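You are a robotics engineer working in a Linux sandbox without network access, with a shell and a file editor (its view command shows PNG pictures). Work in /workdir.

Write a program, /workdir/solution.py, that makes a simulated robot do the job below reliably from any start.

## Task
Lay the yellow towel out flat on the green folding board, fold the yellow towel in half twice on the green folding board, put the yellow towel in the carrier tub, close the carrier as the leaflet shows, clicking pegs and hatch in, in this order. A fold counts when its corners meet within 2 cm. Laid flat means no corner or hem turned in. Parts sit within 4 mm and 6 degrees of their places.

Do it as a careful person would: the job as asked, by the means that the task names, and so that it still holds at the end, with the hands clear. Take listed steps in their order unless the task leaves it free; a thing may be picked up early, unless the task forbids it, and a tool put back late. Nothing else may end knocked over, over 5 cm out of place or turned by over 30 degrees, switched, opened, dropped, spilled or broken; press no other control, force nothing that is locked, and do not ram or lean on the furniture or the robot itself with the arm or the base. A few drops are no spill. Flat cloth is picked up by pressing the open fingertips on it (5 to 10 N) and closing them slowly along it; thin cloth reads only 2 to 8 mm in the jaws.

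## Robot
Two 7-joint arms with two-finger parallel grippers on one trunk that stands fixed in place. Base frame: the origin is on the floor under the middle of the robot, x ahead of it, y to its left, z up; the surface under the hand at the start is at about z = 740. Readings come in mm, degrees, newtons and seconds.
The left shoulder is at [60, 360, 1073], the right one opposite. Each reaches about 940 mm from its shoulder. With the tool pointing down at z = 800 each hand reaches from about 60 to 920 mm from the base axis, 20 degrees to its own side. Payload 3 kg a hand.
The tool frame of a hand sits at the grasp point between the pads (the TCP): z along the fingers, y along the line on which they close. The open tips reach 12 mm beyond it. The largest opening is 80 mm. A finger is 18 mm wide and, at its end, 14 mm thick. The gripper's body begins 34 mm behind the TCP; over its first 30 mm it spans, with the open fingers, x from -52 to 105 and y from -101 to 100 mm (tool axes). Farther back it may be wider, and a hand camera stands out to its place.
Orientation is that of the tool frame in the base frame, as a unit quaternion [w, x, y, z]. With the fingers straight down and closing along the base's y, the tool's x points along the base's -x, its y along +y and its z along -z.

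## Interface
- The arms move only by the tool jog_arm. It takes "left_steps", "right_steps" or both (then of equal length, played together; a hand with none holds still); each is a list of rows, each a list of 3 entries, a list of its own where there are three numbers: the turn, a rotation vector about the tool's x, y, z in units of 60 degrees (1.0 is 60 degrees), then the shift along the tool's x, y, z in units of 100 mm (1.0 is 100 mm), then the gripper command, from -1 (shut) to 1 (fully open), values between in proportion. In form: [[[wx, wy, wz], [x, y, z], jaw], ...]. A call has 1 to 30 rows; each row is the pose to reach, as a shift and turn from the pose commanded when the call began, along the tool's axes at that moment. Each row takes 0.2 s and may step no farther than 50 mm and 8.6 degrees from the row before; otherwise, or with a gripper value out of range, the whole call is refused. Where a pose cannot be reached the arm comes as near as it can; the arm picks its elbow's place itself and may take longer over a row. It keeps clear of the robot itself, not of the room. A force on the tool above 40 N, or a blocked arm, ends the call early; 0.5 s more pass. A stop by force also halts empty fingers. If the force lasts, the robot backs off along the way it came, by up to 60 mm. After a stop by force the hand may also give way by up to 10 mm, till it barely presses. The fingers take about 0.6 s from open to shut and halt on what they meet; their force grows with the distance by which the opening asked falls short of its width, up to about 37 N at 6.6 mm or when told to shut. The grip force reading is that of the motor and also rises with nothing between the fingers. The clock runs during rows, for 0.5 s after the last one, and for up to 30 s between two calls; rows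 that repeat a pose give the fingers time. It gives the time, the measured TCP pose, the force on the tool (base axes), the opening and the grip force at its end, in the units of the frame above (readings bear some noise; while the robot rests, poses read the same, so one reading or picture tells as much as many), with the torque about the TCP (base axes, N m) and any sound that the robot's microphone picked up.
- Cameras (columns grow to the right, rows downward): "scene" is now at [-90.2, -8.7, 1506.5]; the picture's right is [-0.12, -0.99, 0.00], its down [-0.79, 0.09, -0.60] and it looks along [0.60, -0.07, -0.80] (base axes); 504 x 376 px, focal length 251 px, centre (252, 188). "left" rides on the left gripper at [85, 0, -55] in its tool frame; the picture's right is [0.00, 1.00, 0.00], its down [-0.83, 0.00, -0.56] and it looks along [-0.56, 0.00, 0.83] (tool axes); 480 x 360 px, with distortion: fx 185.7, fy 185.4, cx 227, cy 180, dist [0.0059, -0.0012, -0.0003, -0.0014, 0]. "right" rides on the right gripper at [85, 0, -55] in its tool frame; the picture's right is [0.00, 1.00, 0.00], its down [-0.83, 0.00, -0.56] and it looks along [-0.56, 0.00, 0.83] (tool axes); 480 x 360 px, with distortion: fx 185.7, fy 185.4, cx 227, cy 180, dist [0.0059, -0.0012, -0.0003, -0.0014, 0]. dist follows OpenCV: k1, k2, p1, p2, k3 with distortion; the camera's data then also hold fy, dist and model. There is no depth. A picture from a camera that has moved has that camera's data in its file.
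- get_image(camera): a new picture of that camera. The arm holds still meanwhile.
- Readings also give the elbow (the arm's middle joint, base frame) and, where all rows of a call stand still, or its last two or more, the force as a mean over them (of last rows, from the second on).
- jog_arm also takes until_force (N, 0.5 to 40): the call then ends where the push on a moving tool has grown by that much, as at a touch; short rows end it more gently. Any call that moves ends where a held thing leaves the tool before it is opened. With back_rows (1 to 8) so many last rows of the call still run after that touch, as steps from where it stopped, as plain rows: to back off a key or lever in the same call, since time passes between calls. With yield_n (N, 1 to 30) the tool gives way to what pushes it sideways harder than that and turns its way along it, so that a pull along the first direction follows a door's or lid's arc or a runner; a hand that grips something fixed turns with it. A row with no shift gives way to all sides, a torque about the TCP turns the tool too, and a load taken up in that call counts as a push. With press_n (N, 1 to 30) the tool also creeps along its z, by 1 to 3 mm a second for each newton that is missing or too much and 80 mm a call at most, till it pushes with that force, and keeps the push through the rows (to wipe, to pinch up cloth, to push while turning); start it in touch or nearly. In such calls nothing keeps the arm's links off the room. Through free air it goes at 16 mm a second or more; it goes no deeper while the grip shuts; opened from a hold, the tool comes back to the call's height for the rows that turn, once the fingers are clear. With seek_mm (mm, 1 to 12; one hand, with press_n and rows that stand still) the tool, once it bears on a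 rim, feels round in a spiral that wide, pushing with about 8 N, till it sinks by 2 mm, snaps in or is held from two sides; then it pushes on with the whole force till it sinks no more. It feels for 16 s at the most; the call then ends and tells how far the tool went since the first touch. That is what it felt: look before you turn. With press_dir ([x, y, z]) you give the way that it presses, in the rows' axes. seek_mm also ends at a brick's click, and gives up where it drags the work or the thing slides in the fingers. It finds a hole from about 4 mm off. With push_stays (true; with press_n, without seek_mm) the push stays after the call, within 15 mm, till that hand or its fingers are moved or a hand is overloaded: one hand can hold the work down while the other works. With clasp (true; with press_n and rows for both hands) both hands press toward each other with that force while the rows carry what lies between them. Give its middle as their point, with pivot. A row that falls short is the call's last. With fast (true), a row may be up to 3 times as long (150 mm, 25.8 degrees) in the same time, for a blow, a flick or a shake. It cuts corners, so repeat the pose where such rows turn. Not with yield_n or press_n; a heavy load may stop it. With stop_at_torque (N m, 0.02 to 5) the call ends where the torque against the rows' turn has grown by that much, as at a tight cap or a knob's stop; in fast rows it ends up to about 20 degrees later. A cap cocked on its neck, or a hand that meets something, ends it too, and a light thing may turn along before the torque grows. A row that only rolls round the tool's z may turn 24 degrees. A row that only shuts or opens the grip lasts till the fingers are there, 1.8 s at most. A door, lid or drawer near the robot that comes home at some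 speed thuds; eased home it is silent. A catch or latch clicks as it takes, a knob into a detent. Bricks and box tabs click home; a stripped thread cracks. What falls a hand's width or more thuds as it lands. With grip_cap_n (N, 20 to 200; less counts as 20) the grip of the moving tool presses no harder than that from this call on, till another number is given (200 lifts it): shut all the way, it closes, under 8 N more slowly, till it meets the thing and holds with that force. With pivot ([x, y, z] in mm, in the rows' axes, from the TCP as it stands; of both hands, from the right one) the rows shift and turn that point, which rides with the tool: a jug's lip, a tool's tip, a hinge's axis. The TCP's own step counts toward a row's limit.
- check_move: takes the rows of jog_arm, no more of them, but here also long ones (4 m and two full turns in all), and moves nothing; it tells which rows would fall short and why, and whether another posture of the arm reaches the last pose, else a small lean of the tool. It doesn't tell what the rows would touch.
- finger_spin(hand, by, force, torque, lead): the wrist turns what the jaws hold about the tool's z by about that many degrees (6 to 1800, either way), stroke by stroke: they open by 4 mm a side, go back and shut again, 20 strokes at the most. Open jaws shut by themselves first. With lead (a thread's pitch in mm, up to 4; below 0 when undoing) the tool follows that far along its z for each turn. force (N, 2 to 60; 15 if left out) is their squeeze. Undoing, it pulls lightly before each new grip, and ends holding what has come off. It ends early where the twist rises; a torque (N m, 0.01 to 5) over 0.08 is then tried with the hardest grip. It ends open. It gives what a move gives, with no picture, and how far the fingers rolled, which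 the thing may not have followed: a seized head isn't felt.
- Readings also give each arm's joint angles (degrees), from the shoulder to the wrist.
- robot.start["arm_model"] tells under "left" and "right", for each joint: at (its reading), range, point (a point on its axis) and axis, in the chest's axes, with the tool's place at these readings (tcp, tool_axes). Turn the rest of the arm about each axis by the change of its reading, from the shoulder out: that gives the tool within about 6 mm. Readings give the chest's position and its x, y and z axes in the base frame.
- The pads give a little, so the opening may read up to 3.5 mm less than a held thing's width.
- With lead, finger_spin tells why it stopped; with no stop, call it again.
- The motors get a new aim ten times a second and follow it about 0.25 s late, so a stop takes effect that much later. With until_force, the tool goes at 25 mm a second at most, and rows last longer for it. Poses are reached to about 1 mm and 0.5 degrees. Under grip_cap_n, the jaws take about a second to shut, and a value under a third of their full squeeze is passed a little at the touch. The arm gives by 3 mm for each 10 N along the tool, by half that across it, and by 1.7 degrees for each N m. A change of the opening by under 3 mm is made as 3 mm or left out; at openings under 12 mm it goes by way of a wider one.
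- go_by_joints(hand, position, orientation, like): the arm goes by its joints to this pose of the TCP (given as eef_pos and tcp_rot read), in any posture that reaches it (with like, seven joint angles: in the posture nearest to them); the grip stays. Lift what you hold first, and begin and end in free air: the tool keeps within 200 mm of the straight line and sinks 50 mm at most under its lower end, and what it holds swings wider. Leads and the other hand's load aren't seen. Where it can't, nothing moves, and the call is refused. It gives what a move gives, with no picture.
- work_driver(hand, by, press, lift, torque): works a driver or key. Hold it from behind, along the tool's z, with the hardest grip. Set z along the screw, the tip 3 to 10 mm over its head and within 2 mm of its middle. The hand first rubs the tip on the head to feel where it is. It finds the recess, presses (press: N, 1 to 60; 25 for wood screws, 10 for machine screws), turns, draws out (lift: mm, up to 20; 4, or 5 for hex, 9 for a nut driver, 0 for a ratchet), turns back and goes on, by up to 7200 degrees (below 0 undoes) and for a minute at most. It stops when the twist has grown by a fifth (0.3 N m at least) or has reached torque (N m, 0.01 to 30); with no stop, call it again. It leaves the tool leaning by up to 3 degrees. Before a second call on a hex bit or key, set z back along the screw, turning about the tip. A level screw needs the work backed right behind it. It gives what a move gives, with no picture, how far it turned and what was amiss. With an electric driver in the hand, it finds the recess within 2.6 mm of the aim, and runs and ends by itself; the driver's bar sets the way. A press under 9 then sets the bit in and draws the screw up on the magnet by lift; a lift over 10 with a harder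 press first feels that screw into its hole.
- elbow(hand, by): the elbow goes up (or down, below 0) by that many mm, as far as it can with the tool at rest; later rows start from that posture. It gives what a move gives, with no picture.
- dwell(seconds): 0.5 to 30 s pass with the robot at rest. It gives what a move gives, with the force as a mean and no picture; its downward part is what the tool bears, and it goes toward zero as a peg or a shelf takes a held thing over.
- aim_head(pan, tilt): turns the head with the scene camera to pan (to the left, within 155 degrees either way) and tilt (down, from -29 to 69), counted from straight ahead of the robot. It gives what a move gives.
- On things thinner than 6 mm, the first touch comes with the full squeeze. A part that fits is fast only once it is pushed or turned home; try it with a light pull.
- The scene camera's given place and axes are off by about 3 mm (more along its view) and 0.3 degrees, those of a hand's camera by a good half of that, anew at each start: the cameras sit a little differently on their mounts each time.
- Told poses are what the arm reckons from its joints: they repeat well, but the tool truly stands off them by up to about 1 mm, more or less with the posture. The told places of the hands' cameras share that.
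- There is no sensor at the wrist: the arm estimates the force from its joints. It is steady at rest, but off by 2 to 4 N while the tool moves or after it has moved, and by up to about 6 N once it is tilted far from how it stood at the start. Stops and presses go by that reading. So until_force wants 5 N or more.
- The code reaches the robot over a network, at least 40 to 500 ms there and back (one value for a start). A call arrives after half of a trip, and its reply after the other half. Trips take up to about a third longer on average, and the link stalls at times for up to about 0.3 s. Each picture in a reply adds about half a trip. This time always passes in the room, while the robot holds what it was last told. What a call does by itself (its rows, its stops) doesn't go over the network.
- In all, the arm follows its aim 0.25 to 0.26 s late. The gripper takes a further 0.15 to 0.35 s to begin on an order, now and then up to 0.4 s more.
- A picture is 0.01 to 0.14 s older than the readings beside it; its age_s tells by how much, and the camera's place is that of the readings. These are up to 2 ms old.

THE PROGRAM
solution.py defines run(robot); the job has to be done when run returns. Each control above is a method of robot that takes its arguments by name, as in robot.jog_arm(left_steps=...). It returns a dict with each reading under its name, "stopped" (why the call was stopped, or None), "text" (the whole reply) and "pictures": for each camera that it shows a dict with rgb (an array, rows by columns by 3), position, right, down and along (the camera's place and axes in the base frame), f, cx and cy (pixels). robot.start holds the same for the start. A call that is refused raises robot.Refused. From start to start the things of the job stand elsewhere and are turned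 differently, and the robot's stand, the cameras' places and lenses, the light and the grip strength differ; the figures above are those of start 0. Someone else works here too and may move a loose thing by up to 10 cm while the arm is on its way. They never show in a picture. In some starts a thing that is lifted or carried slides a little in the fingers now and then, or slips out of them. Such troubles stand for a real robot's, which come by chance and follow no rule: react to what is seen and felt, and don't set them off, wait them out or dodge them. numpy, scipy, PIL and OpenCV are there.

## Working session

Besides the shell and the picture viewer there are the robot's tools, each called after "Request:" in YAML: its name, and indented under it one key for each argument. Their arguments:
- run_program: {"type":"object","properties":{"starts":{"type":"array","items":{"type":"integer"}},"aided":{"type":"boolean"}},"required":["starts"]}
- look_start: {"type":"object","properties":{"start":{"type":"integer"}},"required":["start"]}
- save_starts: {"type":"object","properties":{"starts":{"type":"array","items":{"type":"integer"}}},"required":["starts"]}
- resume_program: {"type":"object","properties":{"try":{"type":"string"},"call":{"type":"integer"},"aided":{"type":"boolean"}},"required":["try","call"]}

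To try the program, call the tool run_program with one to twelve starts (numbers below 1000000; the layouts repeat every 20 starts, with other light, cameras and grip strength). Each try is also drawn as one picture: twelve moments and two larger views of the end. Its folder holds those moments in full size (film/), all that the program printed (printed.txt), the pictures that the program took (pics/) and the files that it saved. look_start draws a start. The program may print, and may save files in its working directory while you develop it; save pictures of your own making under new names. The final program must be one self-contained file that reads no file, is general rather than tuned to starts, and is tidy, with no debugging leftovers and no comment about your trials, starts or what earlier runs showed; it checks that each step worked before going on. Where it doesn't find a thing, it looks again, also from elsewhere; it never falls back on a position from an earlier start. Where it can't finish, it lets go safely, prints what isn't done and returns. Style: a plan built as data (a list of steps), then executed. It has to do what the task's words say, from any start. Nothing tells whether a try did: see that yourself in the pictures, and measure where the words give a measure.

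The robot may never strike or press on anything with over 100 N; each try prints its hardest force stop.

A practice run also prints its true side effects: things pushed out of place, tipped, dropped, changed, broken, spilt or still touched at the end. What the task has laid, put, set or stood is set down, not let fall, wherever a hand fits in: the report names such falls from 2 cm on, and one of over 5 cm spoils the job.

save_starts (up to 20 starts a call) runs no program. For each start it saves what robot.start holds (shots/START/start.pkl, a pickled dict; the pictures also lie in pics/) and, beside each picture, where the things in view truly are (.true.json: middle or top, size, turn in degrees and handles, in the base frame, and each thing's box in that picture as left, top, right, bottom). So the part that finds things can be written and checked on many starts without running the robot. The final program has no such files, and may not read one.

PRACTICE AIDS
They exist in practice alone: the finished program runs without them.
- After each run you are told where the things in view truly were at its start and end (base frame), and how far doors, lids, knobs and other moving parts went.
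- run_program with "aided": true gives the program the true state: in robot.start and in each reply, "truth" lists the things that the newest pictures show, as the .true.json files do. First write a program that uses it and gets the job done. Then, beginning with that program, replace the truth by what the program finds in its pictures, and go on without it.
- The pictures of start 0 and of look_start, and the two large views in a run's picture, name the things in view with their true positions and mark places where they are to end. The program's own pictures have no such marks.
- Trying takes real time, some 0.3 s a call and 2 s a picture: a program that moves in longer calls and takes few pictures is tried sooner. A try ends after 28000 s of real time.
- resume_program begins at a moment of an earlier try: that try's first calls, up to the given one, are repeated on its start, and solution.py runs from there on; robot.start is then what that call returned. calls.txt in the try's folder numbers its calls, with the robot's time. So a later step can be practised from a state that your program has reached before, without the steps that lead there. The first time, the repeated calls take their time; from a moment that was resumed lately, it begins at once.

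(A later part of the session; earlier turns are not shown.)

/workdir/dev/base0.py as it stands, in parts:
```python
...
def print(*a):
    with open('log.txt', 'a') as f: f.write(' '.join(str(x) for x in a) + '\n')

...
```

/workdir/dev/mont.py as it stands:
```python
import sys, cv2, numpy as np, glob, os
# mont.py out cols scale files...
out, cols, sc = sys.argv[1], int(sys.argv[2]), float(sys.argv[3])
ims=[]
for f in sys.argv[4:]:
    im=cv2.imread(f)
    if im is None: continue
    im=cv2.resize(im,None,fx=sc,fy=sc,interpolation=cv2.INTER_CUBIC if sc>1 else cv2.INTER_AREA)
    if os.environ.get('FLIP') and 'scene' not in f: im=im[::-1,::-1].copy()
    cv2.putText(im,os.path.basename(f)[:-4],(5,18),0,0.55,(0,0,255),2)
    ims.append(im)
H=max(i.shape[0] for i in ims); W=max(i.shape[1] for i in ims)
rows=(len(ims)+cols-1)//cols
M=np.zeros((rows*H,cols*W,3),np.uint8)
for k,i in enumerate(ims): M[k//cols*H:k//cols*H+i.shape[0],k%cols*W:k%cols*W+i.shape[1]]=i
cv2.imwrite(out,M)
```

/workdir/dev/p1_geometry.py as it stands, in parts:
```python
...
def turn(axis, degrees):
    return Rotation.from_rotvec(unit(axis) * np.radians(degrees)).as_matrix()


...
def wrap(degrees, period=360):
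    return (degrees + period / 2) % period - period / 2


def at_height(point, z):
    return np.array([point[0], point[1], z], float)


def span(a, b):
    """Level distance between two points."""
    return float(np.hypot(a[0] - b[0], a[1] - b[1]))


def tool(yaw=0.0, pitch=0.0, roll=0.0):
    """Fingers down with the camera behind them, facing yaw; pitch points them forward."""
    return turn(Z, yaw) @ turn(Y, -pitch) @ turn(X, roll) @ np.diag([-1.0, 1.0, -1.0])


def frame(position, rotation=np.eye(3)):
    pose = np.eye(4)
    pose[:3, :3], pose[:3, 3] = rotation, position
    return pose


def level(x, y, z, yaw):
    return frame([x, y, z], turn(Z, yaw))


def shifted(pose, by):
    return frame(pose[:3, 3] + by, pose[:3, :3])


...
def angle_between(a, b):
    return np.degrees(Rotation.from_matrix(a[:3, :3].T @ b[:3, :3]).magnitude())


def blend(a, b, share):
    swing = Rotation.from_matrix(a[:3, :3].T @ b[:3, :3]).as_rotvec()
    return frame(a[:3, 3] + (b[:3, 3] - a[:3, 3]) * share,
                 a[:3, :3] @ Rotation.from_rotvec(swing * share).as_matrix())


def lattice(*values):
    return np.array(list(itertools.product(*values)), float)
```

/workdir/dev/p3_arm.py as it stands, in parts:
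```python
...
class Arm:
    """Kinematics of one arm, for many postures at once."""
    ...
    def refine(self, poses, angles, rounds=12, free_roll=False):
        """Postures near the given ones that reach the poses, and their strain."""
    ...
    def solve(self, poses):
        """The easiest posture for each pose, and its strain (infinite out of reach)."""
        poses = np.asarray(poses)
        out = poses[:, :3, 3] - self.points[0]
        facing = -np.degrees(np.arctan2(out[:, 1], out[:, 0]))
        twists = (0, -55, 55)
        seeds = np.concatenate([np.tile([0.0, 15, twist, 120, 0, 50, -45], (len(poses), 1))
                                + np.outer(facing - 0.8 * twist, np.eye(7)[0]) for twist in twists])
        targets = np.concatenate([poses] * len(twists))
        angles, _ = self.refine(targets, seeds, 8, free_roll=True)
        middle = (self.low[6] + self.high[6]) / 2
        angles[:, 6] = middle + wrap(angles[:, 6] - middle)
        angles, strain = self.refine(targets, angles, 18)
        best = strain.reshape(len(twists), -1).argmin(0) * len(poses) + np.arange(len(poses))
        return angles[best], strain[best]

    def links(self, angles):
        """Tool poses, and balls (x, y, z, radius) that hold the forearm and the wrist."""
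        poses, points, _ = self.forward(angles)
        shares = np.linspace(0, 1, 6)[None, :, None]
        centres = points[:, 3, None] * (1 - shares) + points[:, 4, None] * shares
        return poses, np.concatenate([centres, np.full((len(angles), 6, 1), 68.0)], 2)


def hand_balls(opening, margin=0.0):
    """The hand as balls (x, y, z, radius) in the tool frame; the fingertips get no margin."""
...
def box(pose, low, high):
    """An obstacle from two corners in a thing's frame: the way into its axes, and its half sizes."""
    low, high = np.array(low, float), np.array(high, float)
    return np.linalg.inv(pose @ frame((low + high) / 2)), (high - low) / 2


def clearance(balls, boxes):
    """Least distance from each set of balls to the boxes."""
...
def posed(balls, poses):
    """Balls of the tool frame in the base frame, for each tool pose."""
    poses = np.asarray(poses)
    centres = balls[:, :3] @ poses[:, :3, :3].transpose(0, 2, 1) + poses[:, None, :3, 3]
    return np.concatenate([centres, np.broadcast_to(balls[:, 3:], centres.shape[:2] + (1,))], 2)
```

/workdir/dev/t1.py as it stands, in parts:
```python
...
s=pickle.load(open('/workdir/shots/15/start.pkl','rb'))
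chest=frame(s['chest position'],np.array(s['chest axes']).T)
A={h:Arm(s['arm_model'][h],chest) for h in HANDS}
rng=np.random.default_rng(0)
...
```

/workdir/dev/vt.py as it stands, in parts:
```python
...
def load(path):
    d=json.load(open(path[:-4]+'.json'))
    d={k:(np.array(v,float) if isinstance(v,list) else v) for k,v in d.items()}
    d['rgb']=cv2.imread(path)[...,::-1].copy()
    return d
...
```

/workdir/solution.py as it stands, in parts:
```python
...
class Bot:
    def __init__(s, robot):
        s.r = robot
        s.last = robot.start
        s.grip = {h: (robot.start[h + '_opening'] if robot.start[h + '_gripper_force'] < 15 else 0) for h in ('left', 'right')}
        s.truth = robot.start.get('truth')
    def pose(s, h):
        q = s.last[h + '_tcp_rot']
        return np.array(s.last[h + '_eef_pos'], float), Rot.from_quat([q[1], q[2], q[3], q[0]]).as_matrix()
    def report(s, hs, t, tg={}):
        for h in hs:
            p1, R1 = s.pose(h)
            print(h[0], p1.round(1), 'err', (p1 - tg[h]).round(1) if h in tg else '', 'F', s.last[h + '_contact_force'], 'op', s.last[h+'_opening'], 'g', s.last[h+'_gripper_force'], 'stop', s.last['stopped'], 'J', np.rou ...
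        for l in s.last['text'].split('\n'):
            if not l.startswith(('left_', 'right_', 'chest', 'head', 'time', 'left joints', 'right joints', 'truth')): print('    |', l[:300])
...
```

```bash
cd /workdir/dev; df -h /workdir | tail -1; python3 - <<'E'
import re
s=open('p3_arm.py').read()
old=s[s.index("        twists = (0, -55, 55)"):s.index("    def links")]
new='''        seeds = np.concatenate([np.array(seed, float) + np.outer(facing, np.eye(7)[0]) for seed in POSTURES])
        targets = np.concatenate([poses] * len(POSTURES))
        angles, _ = self.refine(targets, seeds, 8, free_roll=True)
        middle = (self.low[6] + self.high[6]) / 2
        angles[:, 6] = middle + wrap(angles[:, 6] - middle)
        angles, strain = self.refine(targets, angles, 20)
        best = strain.reshape(len(POSTURES), -1).argmin(0) * len(poses) + np.arange(len(poses))
        return angles[best], strain[best]

'''
s=s.replace(old,new)
open('p3_arm.py','w').write(s)
E
cat > p0_head.py <<'E'
"""Fold the towel twice, lay it in the tub and close the carrier as the leaflet shows.

Lengths are in mm, angles in degrees, forces in newtons; poses are 4 x 4 frames.
"""
import itertools

import cv2
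import numpy as np
from scipy.optimize import least_squares, minimize
from scipy.spatial.transform import Rotation

X, Y, Z = np.eye(3)
LEFT, RIGHT = HANDS = ('left', 'right')
SIDE = {LEFT: 1, RIGHT: -1}
OTHER = {LEFT: RIGHT, RIGHT: LEFT}

# The robot.
TIP = 12.0
OPEN = 80.0
CAMERA_AT = np.array([85.0, 0.0, -55.0])
CAMERA_LEAN = 34.2
STRAIGHT_ELBOW = 32.0
JOINT_ROOM = 22.0
POSTURES = ((0, 15, 0, 120, 0, 50, -45), (45, 25, -55, 120, 25, 50, -45), (-45, 25, 55, 120, -25, 50, -45),
            (-45, 10, 55, 155, 140, -10, -130), (25, 10, -45, 158, -125, -10, 90))
CRUISE = 900.0

# The things: each frame lies in the middle of the underside, with x along the table's depth once in place.
TABLE = 740.0
BOARD_TOP = TABLE + 16
SHAPES = {
    'board': [((-150, -205, 0), (150, 205, 16))],
    'tub': [((-128, -98, 0), (128, 98, 62)), ((-159, -16, 38), (159, 16, 53))],
    'cover': [((-128, -98, 0), (128, 98, 70)), ((-132, -102, 0), (132, 102, 13)),
              ((-159, -16, 0), (159, 16, 8.5)), ((-7, -35, 70), (7, 35, 110))],
    'hatch': [((-26, -26, 0), (26, 26, 13)), ((-10, -10, 0), (10, 10, 28))],
    'peg': [((-10, -10, 17), (10, 10, 35)), ((-4, -4, 0), (4, 4, 17))],
    'bottle': [((-17, -17, 20), (17, 17, 92)), ((-4, -4, 0), (4, 4, 20))],
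    'block': [((-32, -70, 0), (32, 70, 34))],
    'leaflet': [((0, -210, 0), (150, 210, 297))],
}


class Trouble(Exception):
    """A try at a step did not work."""


E
cat > p4_robot.py <<'E'
# ---------------------------------------------------------------- moving

class Hands:
    """The two arms, moved in absolute poses and kept clear of the known things."""

    def __init__(self, robot):
        self.robot = robot
        self.reading = robot.start
        chest = frame(self.reading['chest position'], np.array(self.reading['chest axes'], float).T)
        self.arms = {hand: Arm(self.reading['arm_model'][hand], chest) for hand in HANDS}
        self.grip = {hand: OPEN for hand in HANDS}
        self.load = {hand: np.empty((0, 4)) for hand in HANDS}
        self.things = {}

    def pose(self, hand):
        w, x, y, z = self.reading[hand + '_tcp_rot']
        return frame(self.reading[hand + '_eef_pos'], Rotation.from_quat([x, y, z, w]).as_matrix())

    def angles(self, hand):
        return np.array(self.reading[hand + '_joint angles'], float)

    def opening(self, hand):
        return self.reading[hand + '_opening']

    def force(self, hand):
        return np.array(self.reading[hand + '_contact_force'], float)

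    def obstacles(self, without=()):
        boxes = [box(frame([0, 0, TABLE]), (230, -1500, -100), (1500, 1500, 0))]
        for name, pose in self.things.items():
            if name not in without:
                boxes += [box(pose, *corners) for corners in SHAPES[name.split()[0]]]
        return boxes

    def room(self, hand, angles, opening, without=(), load=None, margin=0.0):
        """Least distance of arm, hand and load from the obstacles, for each posture."""
        poses, links = self.arms[hand].links(angles)
        balls = np.vstack([hand_balls(opening, margin), self.load[hand] if load is None else load])
        return clearance(np.concatenate([posed(balls, poses), links], 1), self.obstacles(without))

    def follow(self, paths, **options):
        """Play rows of (pose, opening) for one or both hands; tells why it stopped, if it did."""
        count = len(next(iter(paths.values())))
        origins = {hand: self.pose(hand) for hand in paths}
        for first in range(0, count, 30):
            steps = {}
            for hand, path in paths.items():
                rows = path[first:first + 30]
                local = np.linalg.inv(origins[hand]) @ np.array([pose for pose, _ in rows])
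                turns = np.degrees(Rotation.from_matrix(local[:, :3, :3]).as_rotvec()) / 60
                steps[hand + '_steps'] = [[spin.tolist(), (pose[:3, 3] / 100).tolist(), 2 * float(opening) / OPEN - 1]
                                          for spin, pose, (_, opening) in zip(turns, local, rows)]
                origins[hand], self.grip[hand] = rows[-1]
            self.reading = self.robot.jog_arm(**steps, **options)
            if self.reading['stopped']:
                return self.reading['stopped']
        return None

    def through(self, ways, step=40.0, opening=None, hold=0, **options):
        """Go along straight lines through lists of poses, the hands keeping pace."""
        here = {hand: self.pose(hand) for hand in ways}
        paths = {hand: [] for hand in ways}
        for goals in zip(*ways.values()):
            legs = list(zip(ways, goals))
            count = int(max(max(np.linalg.norm(goal[:3, 3] - here[hand][:3, 3]) / step,
                                angle_between(here[hand], goal) / 8) for hand, goal in legs)) + 1
            for hand, goal in legs:
                grip = self.grip[hand] if opening is None else opening
                paths[hand] += [(blend(here[hand], goal, (row + 1) / count), grip) for row in range(count)]
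                here[hand] = goal
        return self.follow({hand: path + path[-1:] * hold for hand, path in paths.items()}, **options)

    def move(self, hand, *poses, **options):
        """Go through the poses; being stopped on the way is trouble."""
        stopped = self.through({hand: poses}, **options)
        if stopped:
            raise Trouble(f'the {hand} hand was {stopped}')

    def jaws(self, hands, *openings, **options):
        return self.follow({hand: [(self.pose(hand), opening) for opening in openings] for hand in hands}, **options)

    def swing(self, hand, pose, angles):
        """Go by the joints to a pose in a given posture."""
        x, y, z, w = Rotation.from_matrix(pose[:3, :3]).as_quat()
        self.reading = self.robot.go_by_joints(hand=hand, position=pose[:3, 3].tolist(),
                                               orientation=[w, x, y, z], like=angles.tolist())
        if self.reading['stopped']:
            raise Trouble(f"the {hand} hand was {self.reading['stopped']}")

    def route(self, hand, goal, angles):
        """Where to leave and where to arrive so that the swing between them is clear, or None."""
        arm, options = self.arms[hand], []
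        ends = []
        for pose, posture in ((self.pose(hand), self.angles(hand)), (goal, angles)):
            lifts = np.arange(0, max(1100 - pose[2, 3], 1), 35.0)
            poses = np.array([shifted(pose, lift * Z) for lift in lifts])
            postures, strain = arm.refine(poses, np.tile(posture, (len(lifts), 1)), 6)
            postures[0], strain[0] = posture, 0
            room = self.room(hand, postures, self.grip[hand])
            fine = np.logical_and.accumulate(np.isfinite(strain) & (room >= min(room[0], 5) - 2))
            price = lifts + 4 * np.clip(CRUISE - poses[:, 2, 3], 0, None)
            ends.append(list(zip(price[fine], poses[fine], postures[fine])))
        for (up, leave, first), (down, arrive, last) in itertools.product(*ends):
            options.append((up + down, leave, first, arrive, last))
        for _, leave, first, arrive, last in sorted(options, key=lambda option: option[0]):
            path = np.linspace(first, last, 24)
            room = self.room(hand, path, self.grip[hand])
            need = np.minimum(30, np.minimum(room[0] + 6 * np.arange(24), room[-1] + 6 * np.arange(24)[::-1]) - 2)
            if (room >= np.maximum(need, 4)).all():
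                return leave, arrive, last
        return None

    def rest_pose(self, hand):
        return frame([400, 620 * SIDE[hand], 1080], tool(0))

    def park(self, hand):
        if np.linalg.norm(self.pose(hand)[:3, 3] - self.rest_pose(hand)[:3, 3]) > 20:
            self.travel(hand, self.rest_pose(hand), alone=False)

    def travel(self, hand, goal, angles=None, alone=True, detour=True):
        """Go through free air to a pose: up, across by the joints, and down."""
        if alone:
            self.park(OTHER[hand])
        if angles is None:
            (angles,), (strain,) = self.arms[hand].solve([goal])
            if not np.isfinite(strain):
                raise Trouble(f'the {hand} hand cannot reach {goal[:3, 3].round()}')
        route = self.route(hand, goal, angles)
        if route:
            leave, arrive, last = route
            if leave[2, 3] > self.pose(hand)[2, 3] + 1:
                self.move(hand, leave)
            try:
                self.swing(hand, arrive, last)
                if arrive[2, 3] > goal[2, 3] + 1:
                    self.move(hand, goal, step=30)
                return
            except self.robot.Refused:
                pass
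        if not detour:
            raise Trouble(f'the {hand} hand finds no way to {goal[:3, 3].round()}')
        self.travel(hand, frame([520, 300 * SIDE[hand], 1060], tool(0)), alone=False, detour=False)
        self.travel(hand, goal, angles, alone=False, detour=False)

    def viewpoint(self, target, distance, hands=HANDS, yaw=0.0, slant=0.0, without=()):
        """The hand, pose and posture that best show the target from that far, near that yaw and slant."""
        choices = lattice(yaw + np.arange(-180, 180, 30), sorted({slant, 0, 17, CAMERA_LEAN, 50}))
        poses, eyes = [], []
        for facing, lean in choices:
            rotation = tool(facing, lean - CAMERA_LEAN)
            eyes.append(target - distance * tool(facing, lean)[:, 2])
            poses.append(frame(eyes[-1] - rotation @ CAMERA_AT, rotation))
        sight = target + np.linspace(0.25, 1, 12)[None, :, None] * (np.array(eyes) - target)[:, None]
        hidden = clearance(np.dstack([sight, np.full(sight.shape[:2], 15.0)]), self.obstacles(without)[1:]) < 0
        price = np.abs(choices[:, 0] - yaw) / 150 + np.abs(choices[:, 1] - slant) / 30 + 5 * hidden
        best = []
        for hand in hands:
            angles, strain = self.arms[hand].solve(poses)
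            cost = price + strain + np.where(self.room(hand, angles, OPEN) < 20, np.inf, 0)
            cost += span(self.pose(hand)[:3, 3], target) / 1500
            best.append((cost.min(), hand, poses[cost.argmin()], angles[cost.argmin()]))
        cost, hand, pose, angles = min(best, key=lambda choice: choice[0])
        if not np.isfinite(cost):
            raise Trouble(f'no hand can look at {np.round(target)}')
        return hand, pose, angles


E
cat > devtail.py <<'E'


# ================================================================ development only
import pickle, time, traceback, builtins
def log(*a):
    with open('log.txt', 'a') as f:
        f.write(' '.join(np.array2string(x, precision=1, suppress_small=True, max_line_width=300, separator=',').replace(' ', '') if isinstance(x, np.ndarray) else f'{x:.1f}' if isinstance(x, float) else str(x) for x in a) + '\n')
class Spy:
    def __init__(s, robot):
        s.r, s.start, s.Refused, s.n, s.last, s.truth = robot, robot.start, robot.Refused, 0, robot.start, robot.start.get('truth')
    def __getattr__(s, name):
        def call(**kw):
            s.n += 1
            try:
                r = getattr(s.r, name)(**kw)
            except s.Refused as e:
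                log(f'#{s.n}', name, 'REFUSED', str(e)[:200]); raise
            if name == 'get_image':
                if 'truth' in r: s.truth = r['truth']
                p = dict(r['pictures'][kw['camera']]); p['rgb'] = cv2.imencode('.png', p['rgb'])[1]
                pickle.dump(dict(cam=kw['camera'], pic=p, truth=r.get('truth'), reading={k: v for k, v in s.last.items() if k not in ('pictures', 'truth', 'text')}), open(f'shot{s.n:03d}.pkl', 'wb'))
                log(f'#{s.n} picture', kw['camera'])
            elif 'time' in r:
                s.last = r
                hs = [kw['hand']] if 'hand' in kw else [h for h in HANDS if h + '_steps' in kw]
                extra = {k: v for k, v in kw.items() if k not in ('left_steps', 'right_steps', 'hand', 'position', 'orientation', 'like')}
                for h in hs:
                    log(f'#{s.n} t{r["time"]:.0f}', name[:3], h[0], np.array(r[h + '_eef_pos']), 'F', np.array(r[h + '_contact_force']).round().astype(int), 'op', r[h + '_opening'], 'g', round(r[h + '_gripper_force']), 'J', np.round(r[h + '_joint angles']).astype(int), ('like %s' % np.round(kw['like']).astype(int).tolist()) if 'like' in kw and np.abs(np.array(kw['like']) - r[h + '_joint angles']).max() > 8 else '', extra or '')
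                for l in r['text'].split('\n'):
                    if not l.startswith(('left_', 'right_', 'chest', 'head', 'time', 'left joints', 'right joints', 'truth', 'stops so far')): log('    |', l[:260])
            return r
        return call
    def true(s, name):
        t = s.truth['things'] if isinstance(s.truth, dict) else (s.truth or [])
        return [x for x in t if x['name'] == name and 'centre' in x]
E
cat > d1.py <<'E'
def run(robot):
    robot = Spy(robot)
    H = Hands(robot)
    for h in HANDS: robot.get_image(camera=h)
    for h in HANDS: H.park(h)
    robot.get_image(camera='scene')
    T = {n: robot.true(n) for n in ('carrier tub', 'carrier cover', 'green folding board', 'leaflet', 'cover peg', 'feeding hatch', 'drinking bottle', 'yellow towel')}
    for k, n in (('tub', 'carrier tub'), ('cover', 'carrier cover'), ('board', 'green folding board')):
        t = T[n][0]; H.things[k] = level(*t['centre'][:2], TABLE, t['yaw'] + 90)
    t = T['leaflet'][0]
    H.things['leaflet'] = level(*t['centre'][:2], TABLE, t['yaw'] + 90) @ frame([-96, 0, 0], turn(Y, 27))
    for h in HANDS:
        R = tool(0, 20 - CAMERA_LEAN)
        H.travel(h, frame(np.array([480, 230 * SIDE[h], 1120]) - R @ CAMERA_AT, R), alone=False)
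        robot.get_image(camera=h)
    def look(t, z, d, **kw):
        h, pose, q = H.viewpoint(at_height(t['centre'], z), d, **kw)
        H.travel(h, pose, q); log('LOOK', t['name']); robot.get_image(camera=h)
    look(T['leaflet'][0], 850, 330, slant=50, without=['leaflet'])
    look(T['yellow towel'][0], 760, 290, hands=[LEFT])
    look(T['carrier tub'][0], 802, 220, hands=[LEFT], without=['tub'], yaw=90)
    for t in T['cover peg']: look(t, 750, 170, slant=17)
    look(T['drinking bottle'][0], 757, 190, slant=17)
    look(T['feeding hatch'][0], 776, 170, slant=17)
    look(T['carrier cover'][0], 810, 220, hands=[RIGHT], without=['cover'])
    look(T['carrier cover'][0], 810, 220, hands=[RIGHT], without=['cover'], yaw=180)
E
cat p0_head.py p1_geometry.py p3_arm.py p4_robot.py devtail.py d1.py > ../solution.py
```

```text
/dev/vda        252G  1.6G   80G   2% /
```

Request:
run_program:
  starts: [21,28]
  aided: true

```text
start 21: the program crashed; ended at 6 s after 5 calls; force stops 0; side effects: none; picture: runs/011_start21/film.png
truly, at the start (base frame, mm): yellow towel middle [541.0, -67.0, 764.0], its own corners [[672.0, -204.0, 759.0], [666.0, 101.0, 759.0], [501.0, -34.0, 764.0], [415.0, -198.0, 759.0]], 77% lying open; green folding board top [533.0, -49.0, 756.0], turned 90.0 degrees; carrier tub top [548.0, 278.0, 744.0], turned -90.0 degrees; carrier cover middle [489.0, -441.0, 795.0], turned -1.0 degrees; drinking bottle middle [801.0, -411.0, 757.0], turned 103.0 degrees; cover peg middle [838.0, 141.0, 750.0], turned 162.0 degrees; cover peg middle [725.0, -133.0, 750.0], turned 121.0 degrees; feeding hatch middle [745.0, -279.0, 776.0], turned 97.0 degrees; carrier tub middle [548.0, 278.0, 771.0], turned -90.0 degrees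; green folding board middle [533.0, -49.0, 748.0], turned -90.0 degrees; bottle block middle [741.0, -246.0, 757.0], turned -83.0 degrees; peg block middle [735.0, 163.0, 751.0], turned -90.0 degrees
truly, at the end (base frame, mm): yellow towel middle [541.0, -67.0, 764.0], its own corners [[672.0, -204.0, 759.0], [666.0, 101.0, 759.0], [501.0, -34.0, 764.0], [415.0, -198.0, 759.0]], 77% lying open; green folding board top [533.0, -49.0, 756.0], turned 90.0 degrees; carrier tub top [548.0, 278.0, 744.0], turned -90.0 degrees; carrier cover middle [489.0, -441.0, 795.0], turned -1.0 degrees; drinking bottle middle [801.0, -411.0, 757.0], turned 103.0 degrees; cover peg middle [838.0, 141.0, 750.0], turned 162.0 degrees; cover peg middle [725.0, -133.0, 750.0], turned 121.0 degrees; feeding hatch middle [745.0, -279.0, 776.0], turned 97.0 degrees
Traceback (most recent call last):
  File "solution.py", line 451, in run
    t = T[n][0]; H.things[k] = level(*t['centre'][:2], TABLE, t['yaw'] + 90)
        ~~~~^^^
IndexError: list index out of range

start 28: the program crashed; ended at 7 s after 5 calls; force stops 0; side effects: none; picture: runs/011_start28/film.png
truly, at the start (base frame, mm): yellow towel middle [435.0, 110.0, 764.0], its own corners [[575.0, -19.0, 759.0], [550.0, 285.0, 759.0], [394.0, 141.0, 764.0], [317.0, -28.0, 759.0]], 77% lying open; green folding board top [438.0, 98.0, 756.0], turned 90.0 degrees; carrier tub top [448.0, 428.0, 744.0], turned -90.0 degrees; carrier cover middle [437.0, -243.0, 795.0], turned -91.0 degrees; drinking bottle middle [635.0, -87.0, 790.0], turned -90.0 degrees; cover peg middle [703.0, 370.0, 750.0], turned -170.0 degrees; cover peg middle [649.0, 187.0, 750.0], turned -170.0 degrees; feeding hatch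 middle [635.0, -158.0, 776.0], turned 90.0 degrees; carrier tub middle [448.0, 428.0, 771.0], turned -90.0 degrees; peg block middle [635.0, 313.0, 751.0], turned -90.0 degrees; green folding board middle [438.0, 98.0, 748.0], turned -90.0 degrees; bottle block middle [635.0, -125.0, 757.0], turned -90.0 degrees
truly, at the end (base frame, mm): yellow towel middle [435.0, 110.0, 764.0], its own corners [[575.0, -19.0, 759.0], [550.0, 285.0, 759.0], [394.0, 141.0, 764.0], [317.0, -28.0, 759.0]], 77% lying open; green folding board top [438.0, 98.0, 756.0], turned 90.0 degrees; carrier tub top [448.0, 428.0, 744.0], turned -90.0 degrees; carrier cover middle [437.0, -243.0, 795.0], turned -91.0 degrees; drinking bottle middle [635.0, -87.0, 790.0], turned -90.0 degrees; cover peg middle [703.0, 370.0, 750.0], turned -170.0 degrees; cover peg middle [649.0, 187.0, 750.0], turned -170.0 degrees; feeding hatch middle [635.0, -158.0, 776.0], turned 90.0 degrees; carrier tub middle [448.0, 428.0, 771.0], turned -90.0 degrees
Traceback (most recent call last):
  File "solution.py", line 451, in run
    t = T[n][0]; H.things[k] = level(*t['centre'][:2], TABLE, t['yaw'] + 90)
        ~~~~^^^
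IndexError: list index out of range
```

```bash
cd /workdir; cat runs/011_start21/log.txt; python3 dev/mont.py v/a.png 2 1 runs/011_start2[18]/pics/*[1-9]_scene.png
```

```text
#1 picture left
#2 picture right
#3 t3 go_ l [399.2,620.5,1079.5] F [2,-1,1] op 80.0 g 0 J [-36,-21,-2,140,-1,61,-37]  
#4 t5 go_ r [399.4,-620.5,1079.8] F [0,0,0] op 80.0 g 0 J [-57,-22,18,140,8,62,-44]  
#5 picture scene
```

View /workdir/v/a.png

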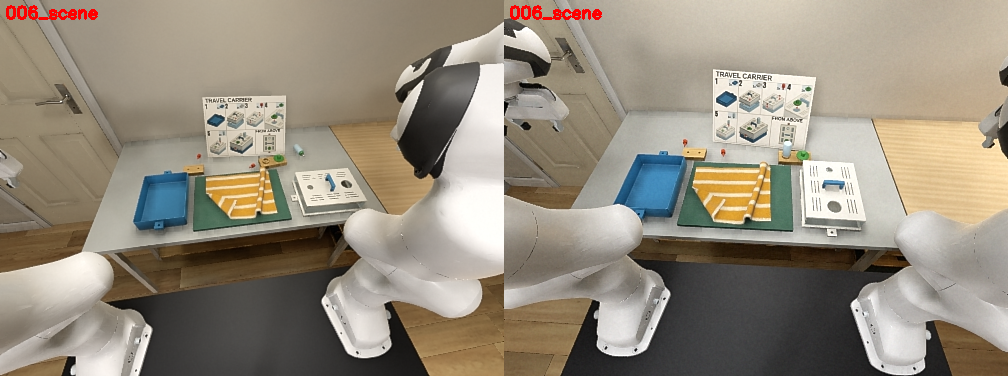

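```bash
cd /workdir/dev; sed -i 's/facing = -np.degrees(np.arctan2(out\[:, 1\], out\[:, 0\]))/facing = np.degrees(np.arctan2(out[:, 1], out[:, 0])) * np.sign(self.axes[0, 2])/' p3_arm.py; python3 - <<'E'
import pickle
for n in (1,2,5):
    d=pickle.load(open(f'/workdir/runs/011_start21/shot00{n}.pkl','rb'))
    t=d['truth']; print(type(t), [ (x['name'], 'centre' in x) for x in (t['things'] if isinstance(t,dict) else t)])
E
ls ../runs/011_start21/pics
```

```text
<class 'list'> [('yellow towel', True), ('green folding board', False), ('carrier tub', False), ('carrier cover', True), ('drinking bottle', True), ('cover peg', True), ('cover peg', True), ('feeding hatch', True), ('carrier tub', True), ('green folding board', True), ('bottle block', True), ('peg block', True)]
<class 'list'> [('yellow towel', True), ('green folding board', False), ('carrier tub', False), ('carrier cover', True), ('drinking bottle', True), ('cover peg', True), ('cover peg', True), ('feeding hatch', True), ('carrier tub', True), ('green folding board', True), ('bottle block', True), ('peg block', True)]
<class 'list'> [('yellow towel', True), ('green folding board', False), ('carrier tub', False), ('carrier cover', True), ('drinking bottle', True), ('cover peg', True), ('cover peg', True), ('feeding hatch', True)]
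000_left.json
000_left.png
000_right.json
000_right.png
000_scene.json
000_scene.png
001_left.json
001_left.png
002_right.json
002_right.png
006_scene.json
006_scene.png
```

```bash
cd /workdir/dev; python3 - <<'E'
s=open('devtail.py').read()
s=s[:s.index("    def true(s, name):")]+'''    def true(s, name):
        t = [x for x in s.truth or [] if x['name'] == name]
        t = [x for x in t if 'centre' in x] or [dict(x, centre=x['top']) for x in t]
        return t or [x for x in s.start.get('truth') or [] if x['name'] == name and 'centre' in x]
'''
open('devtail.py','w').write(s)
s=open('d1.py').read()
s=s.replace("    t = T['leaflet'][0]\n","    T['leaflet'] = T['leaflet'] or [dict(name='leaflet', centre=[T['carrier tub'][0]['centre'][0] + 355, T['green folding board'][0]['centre'][1], 0], yaw=-90)]\n    t = T['leaflet'][0]\n")
s=s.replace("    for h in HANDS: robot.get_image(camera=h)\n    for h in HANDS: H.park","    for h in HANDS: H.park")
open('d1.py','w').write(s)
E
cat p0_head.py p1_geometry.py p3_arm.py p4_robot.py devtail.py d1.py > ../solution.py
```

```text
(no output)
```

Request:
run_program:
  starts: [21,28]
  aided: true

```text
start 21: the program ran to its end; ended at 55 s after 36 calls; force stops 0; side effects: none; picture: runs/012_start21/film.png
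truly, at the start (base frame, mm): yellow towel middle [541.0, -67.0, 764.0], its own corners [[672.0, -204.0, 759.0], [666.0, 101.0, 759.0], [501.0, -34.0, 764.0], [415.0, -198.0, 759.0]], 77% lying open; green folding board top [533.0, -49.0, 756.0], turned 90.0 degrees; carrier tub top [548.0, 278.0, 744.0], turned -90.0 degrees; carrier cover middle [489.0, -441.0, 795.0], turned -1.0 degrees; drinking bottle middle [801.0, -411.0, 757.0], turned 103.0 degrees; cover peg middle [838.0, 141.0, 750.0], turned 162.0 degrees; cover peg middle [725.0, -133.0, 750.0], turned 121.0 degrees; feeding hatch middle [745.0, -279.0, 776.0], turned 97.0 degrees; carrier tub middle [548.0, 278.0, 771.0], turned -90.0 degrees; green folding board middle [533.0, -49.0, 748.0], turned -90.0 degrees; bottle block middle [741.0, -246.0, 757.0], turned -83.0 degrees; peg block middle [735.0, 163.0, 751.0], turned -90.0 degrees
truly, at the end (base frame, mm): yellow towel middle [541.0, -67.0, 764.0], its own corners [[672.0, -204.0, 759.0], [666.0, 101.0, 759.0], [501.0, -34.0, 764.0], [415.0, -198.0, 759.0]], 77% lying open; green folding board top [533.0, -49.0, 756.0], turned 90.0 degrees; carrier tub top [548.0, 278.0, 744.0], turned -90.0 degrees; carrier cover middle [489.0, -441.0, 795.0], turned -1.0 degrees; drinking bottle middle [801.0, -411.0, 757.0], turned 103.0 degrees; cover peg middle [838.0, 141.0, 750.0], turned 162.0 degrees; feeding hatch middle [745.0, -279.0, 776.0], turned 97.0 degrees; bottle block middle [741.0, -246.0, 757.0], turned -83.0 degrees

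start 28: the program ran to its end; ended at 49 s after 35 calls; force stops 0; side effects: none; picture: runs/012_start28/film.png
truly, at the start (base frame, mm): yellow towel middle [435.0, 110.0, 764.0], its own corners [[575.0, -19.0, 759.0], [550.0, 285.0, 759.0], [394.0, 141.0, 764.0], [317.0, -28.0, 759.0]], 77% lying open; green folding board top [438.0, 98.0, 756.0], turned 90.0 degrees; carrier tub top [448.0, 428.0, 744.0], turned -90.0 degrees; carrier cover middle [437.0, -243.0, 795.0], turned -91.0 degrees; drinking bottle middle [635.0, -87.0, 790.0], turned -90.0 degrees; cover peg middle [703.0, 370.0, 750.0], turned -170.0 degrees; cover peg middle [649.0, 187.0, 750.0], turned -170.0 degrees; feeding hatch middle [635.0, -158.0, 776.0], turned 90.0 degrees; carrier tub middle [448.0, 428.0, 771.0], turned -90.0 degrees; peg block middle [635.0, 313.0, 751.0], turned -90.0 degrees; green folding board middle [438.0, 98.0, 748.0], turned -90.0 degrees; bottle block middle [635.0, -125.0, 757.0], turned -90.0 degrees
truly, at the end (base frame, mm): yellow towel middle [435.0, 110.0, 764.0], its own corners [[575.0, -19.0, 759.0], [550.0, 285.0, 759.0], [394.0, 141.0, 764.0], [317.0, -28.0, 759.0]], 77% lying open; green folding board top [438.0, 98.0, 756.0], turned 90.0 degrees; carrier tub top [448.0, 428.0, 744.0], turned -90.0 degrees; carrier cover middle [437.0, -243.0, 795.0], turned -91.0 degrees; drinking bottle middle [635.0, -87.0, 790.0], turned -90.0 degrees; cover peg middle [649.0, 187.0, 750.0], turned -170.0 degrees; feeding hatch middle [635.0, -158.0, 776.0], turned 90.0 degrees; bottle block middle [635.0, -125.0, 757.0], turned -90.0 degrees; green folding board middle [438.0, 98.0, 748.0], turned -90.0 degrees; carrier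 tub middle [448.0, 428.0, 771.0], turned -90.0 degrees
```

```bash
cd /workdir; cat runs/012_start21/log.txt | grep -v picture; FLIP=1 python3 dev/mont.py v/a.png 4 0.7 $(ls runs/012_start21/pics/*.png | grep -v -e /000_ -e scene)
```

```text
#1 t2 go_ l [399.3,620.4,1079.6] F [1,0,0] op 80.0 g 0 J [-35,-21,-2,140,-1,61,-37]  
#2 t4 go_ r [399.3,-620.9,1079.9] F [0,1,0] op 80.0 g 0 J [-36,-21,-2,140,-1,61,-37]  
#4 t7 go_ l [548.9,229.5,1045.5] F [0,1,1] op 80.0 g 0 J [11,2,2,118,3,74,12]  
#6 t9 go_ r [549.1,-229.3,1045.8] F [-2,0,0] op 80.0 g 0 J [9,2,5,117,3,74,13] like [19, 2, -5, 117, 4, 74, 12] 
#8 t13 go_ l [400.7,619.9,1080.2] F [0,0,1] op 80.0 g 0 J [-36,-21,-2,140,0,62,-37]  
#9 t15 go_ r [746.6,-48.6,1032.4] F [0,0,-1] op 80.0 g 0 J [33,32,-9,84,-2,51,27]  
LOOK leaflet
#11 t18 go_ r [399.9,-620.4,1080.3] F [-1,1,0] op 80.0 g 0 J [-36,-21,-2,140,-1,62,-37]  
#12 t22 go_ l [580.2,-66.5,956.9] F [0,1,-1] op 80.0 g 0 J [36,51,-5,56,22,102,31]  
LOOK yellow towel
#14 t26 go_ l [548.2,318.1,929.4] F [0,-2,2] op 80.0 g 0 J [7,6,-11,135,47,53,52]  
LOOK carrier tub
#16 t28 go_ l [804.3,141.,899.7] F [-1,-1,0] op 80.0 g 0 J [26,45,-11,82,5,38,16]  
#17 t30 jog l [805.,141.8,830.3] F [0,-1,1] op 80.0 g 0 J [25,52,-10,81,5,32,16]  
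LOOK cover peg
#19 t31 jog l [804.5,141.8,898.2] F [-1,0,1] op 80.0 g 0 J [25,45,-11,82,4,38,16]  
#20 t34 go_ l [399.9,620.8,1080.4] F [1,0,0] op 80.0 g 0 J [-36,-21,-2,140,0,62,-37]  
#21 t37 go_ r [740.,-132.6,905.3] F [-1,0,0] op 80.0 g 0 J [20,54,-6,58,9,85,14]  
#22 t39 jog r [740.2,-133.1,834.9] F [-1,0,1] op 80.0 g 0 J [20,59,-5,59,9,79,14]  
LOOK cover peg
#24 t40 jog r [740.5,-134.2,904.4] F [-1,1,-1] op 80.0 g 0 J [20,54,-5,58,9,85,14]  
#25 t43 go_ r [805.,-402.8,896.4] F [0,1,-1] op 80.0 g 0 J [2,54,-2,60,-14,75,-56]  
#26 t44 jog r [805.9,-402.7,860.6] F [-1,0,0] op 80.0 g 0 J [2,58,-2,59,-14,73,-54]  
LOOK drinking bottle
#28 t45 jog r [806.6,-402.7,895.3] F [-1,0,-1] op 80.0 g 0 J [2,55,-2,59,-14,76,-55]  
#29 t47 go_ r [760.3,-278.8,896.] F [0,1,-1] op 80.0 g 0 J [8,52,-4,63,4,82,4]  
#30 t48 jog r [760.4,-279.3,861.2] F [-1,1,1] op 80.0 g 0 J [8,54,-4,64,5,79,4]  
LOOK feeding hatch
#32 t49 jog r [760.3,-279.1,896.] F [-1,0,-1] op 80.0 g 0 J [8,51,-4,64,4,82,4]  
#33 t52 go_ r [528.2,-441.1,936.9] F [-1,2,0] op 80.0 g 0 J [-2,18,-7,114,-3,82,-7]  
LOOK carrier cover
#35 t54 go_ r [468.9,-475.2,936.8] F [-1,2,1] op 80.0 g 0 J [-17,-6,-8,150,51,45,55]  
LOOK carrier cover
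```

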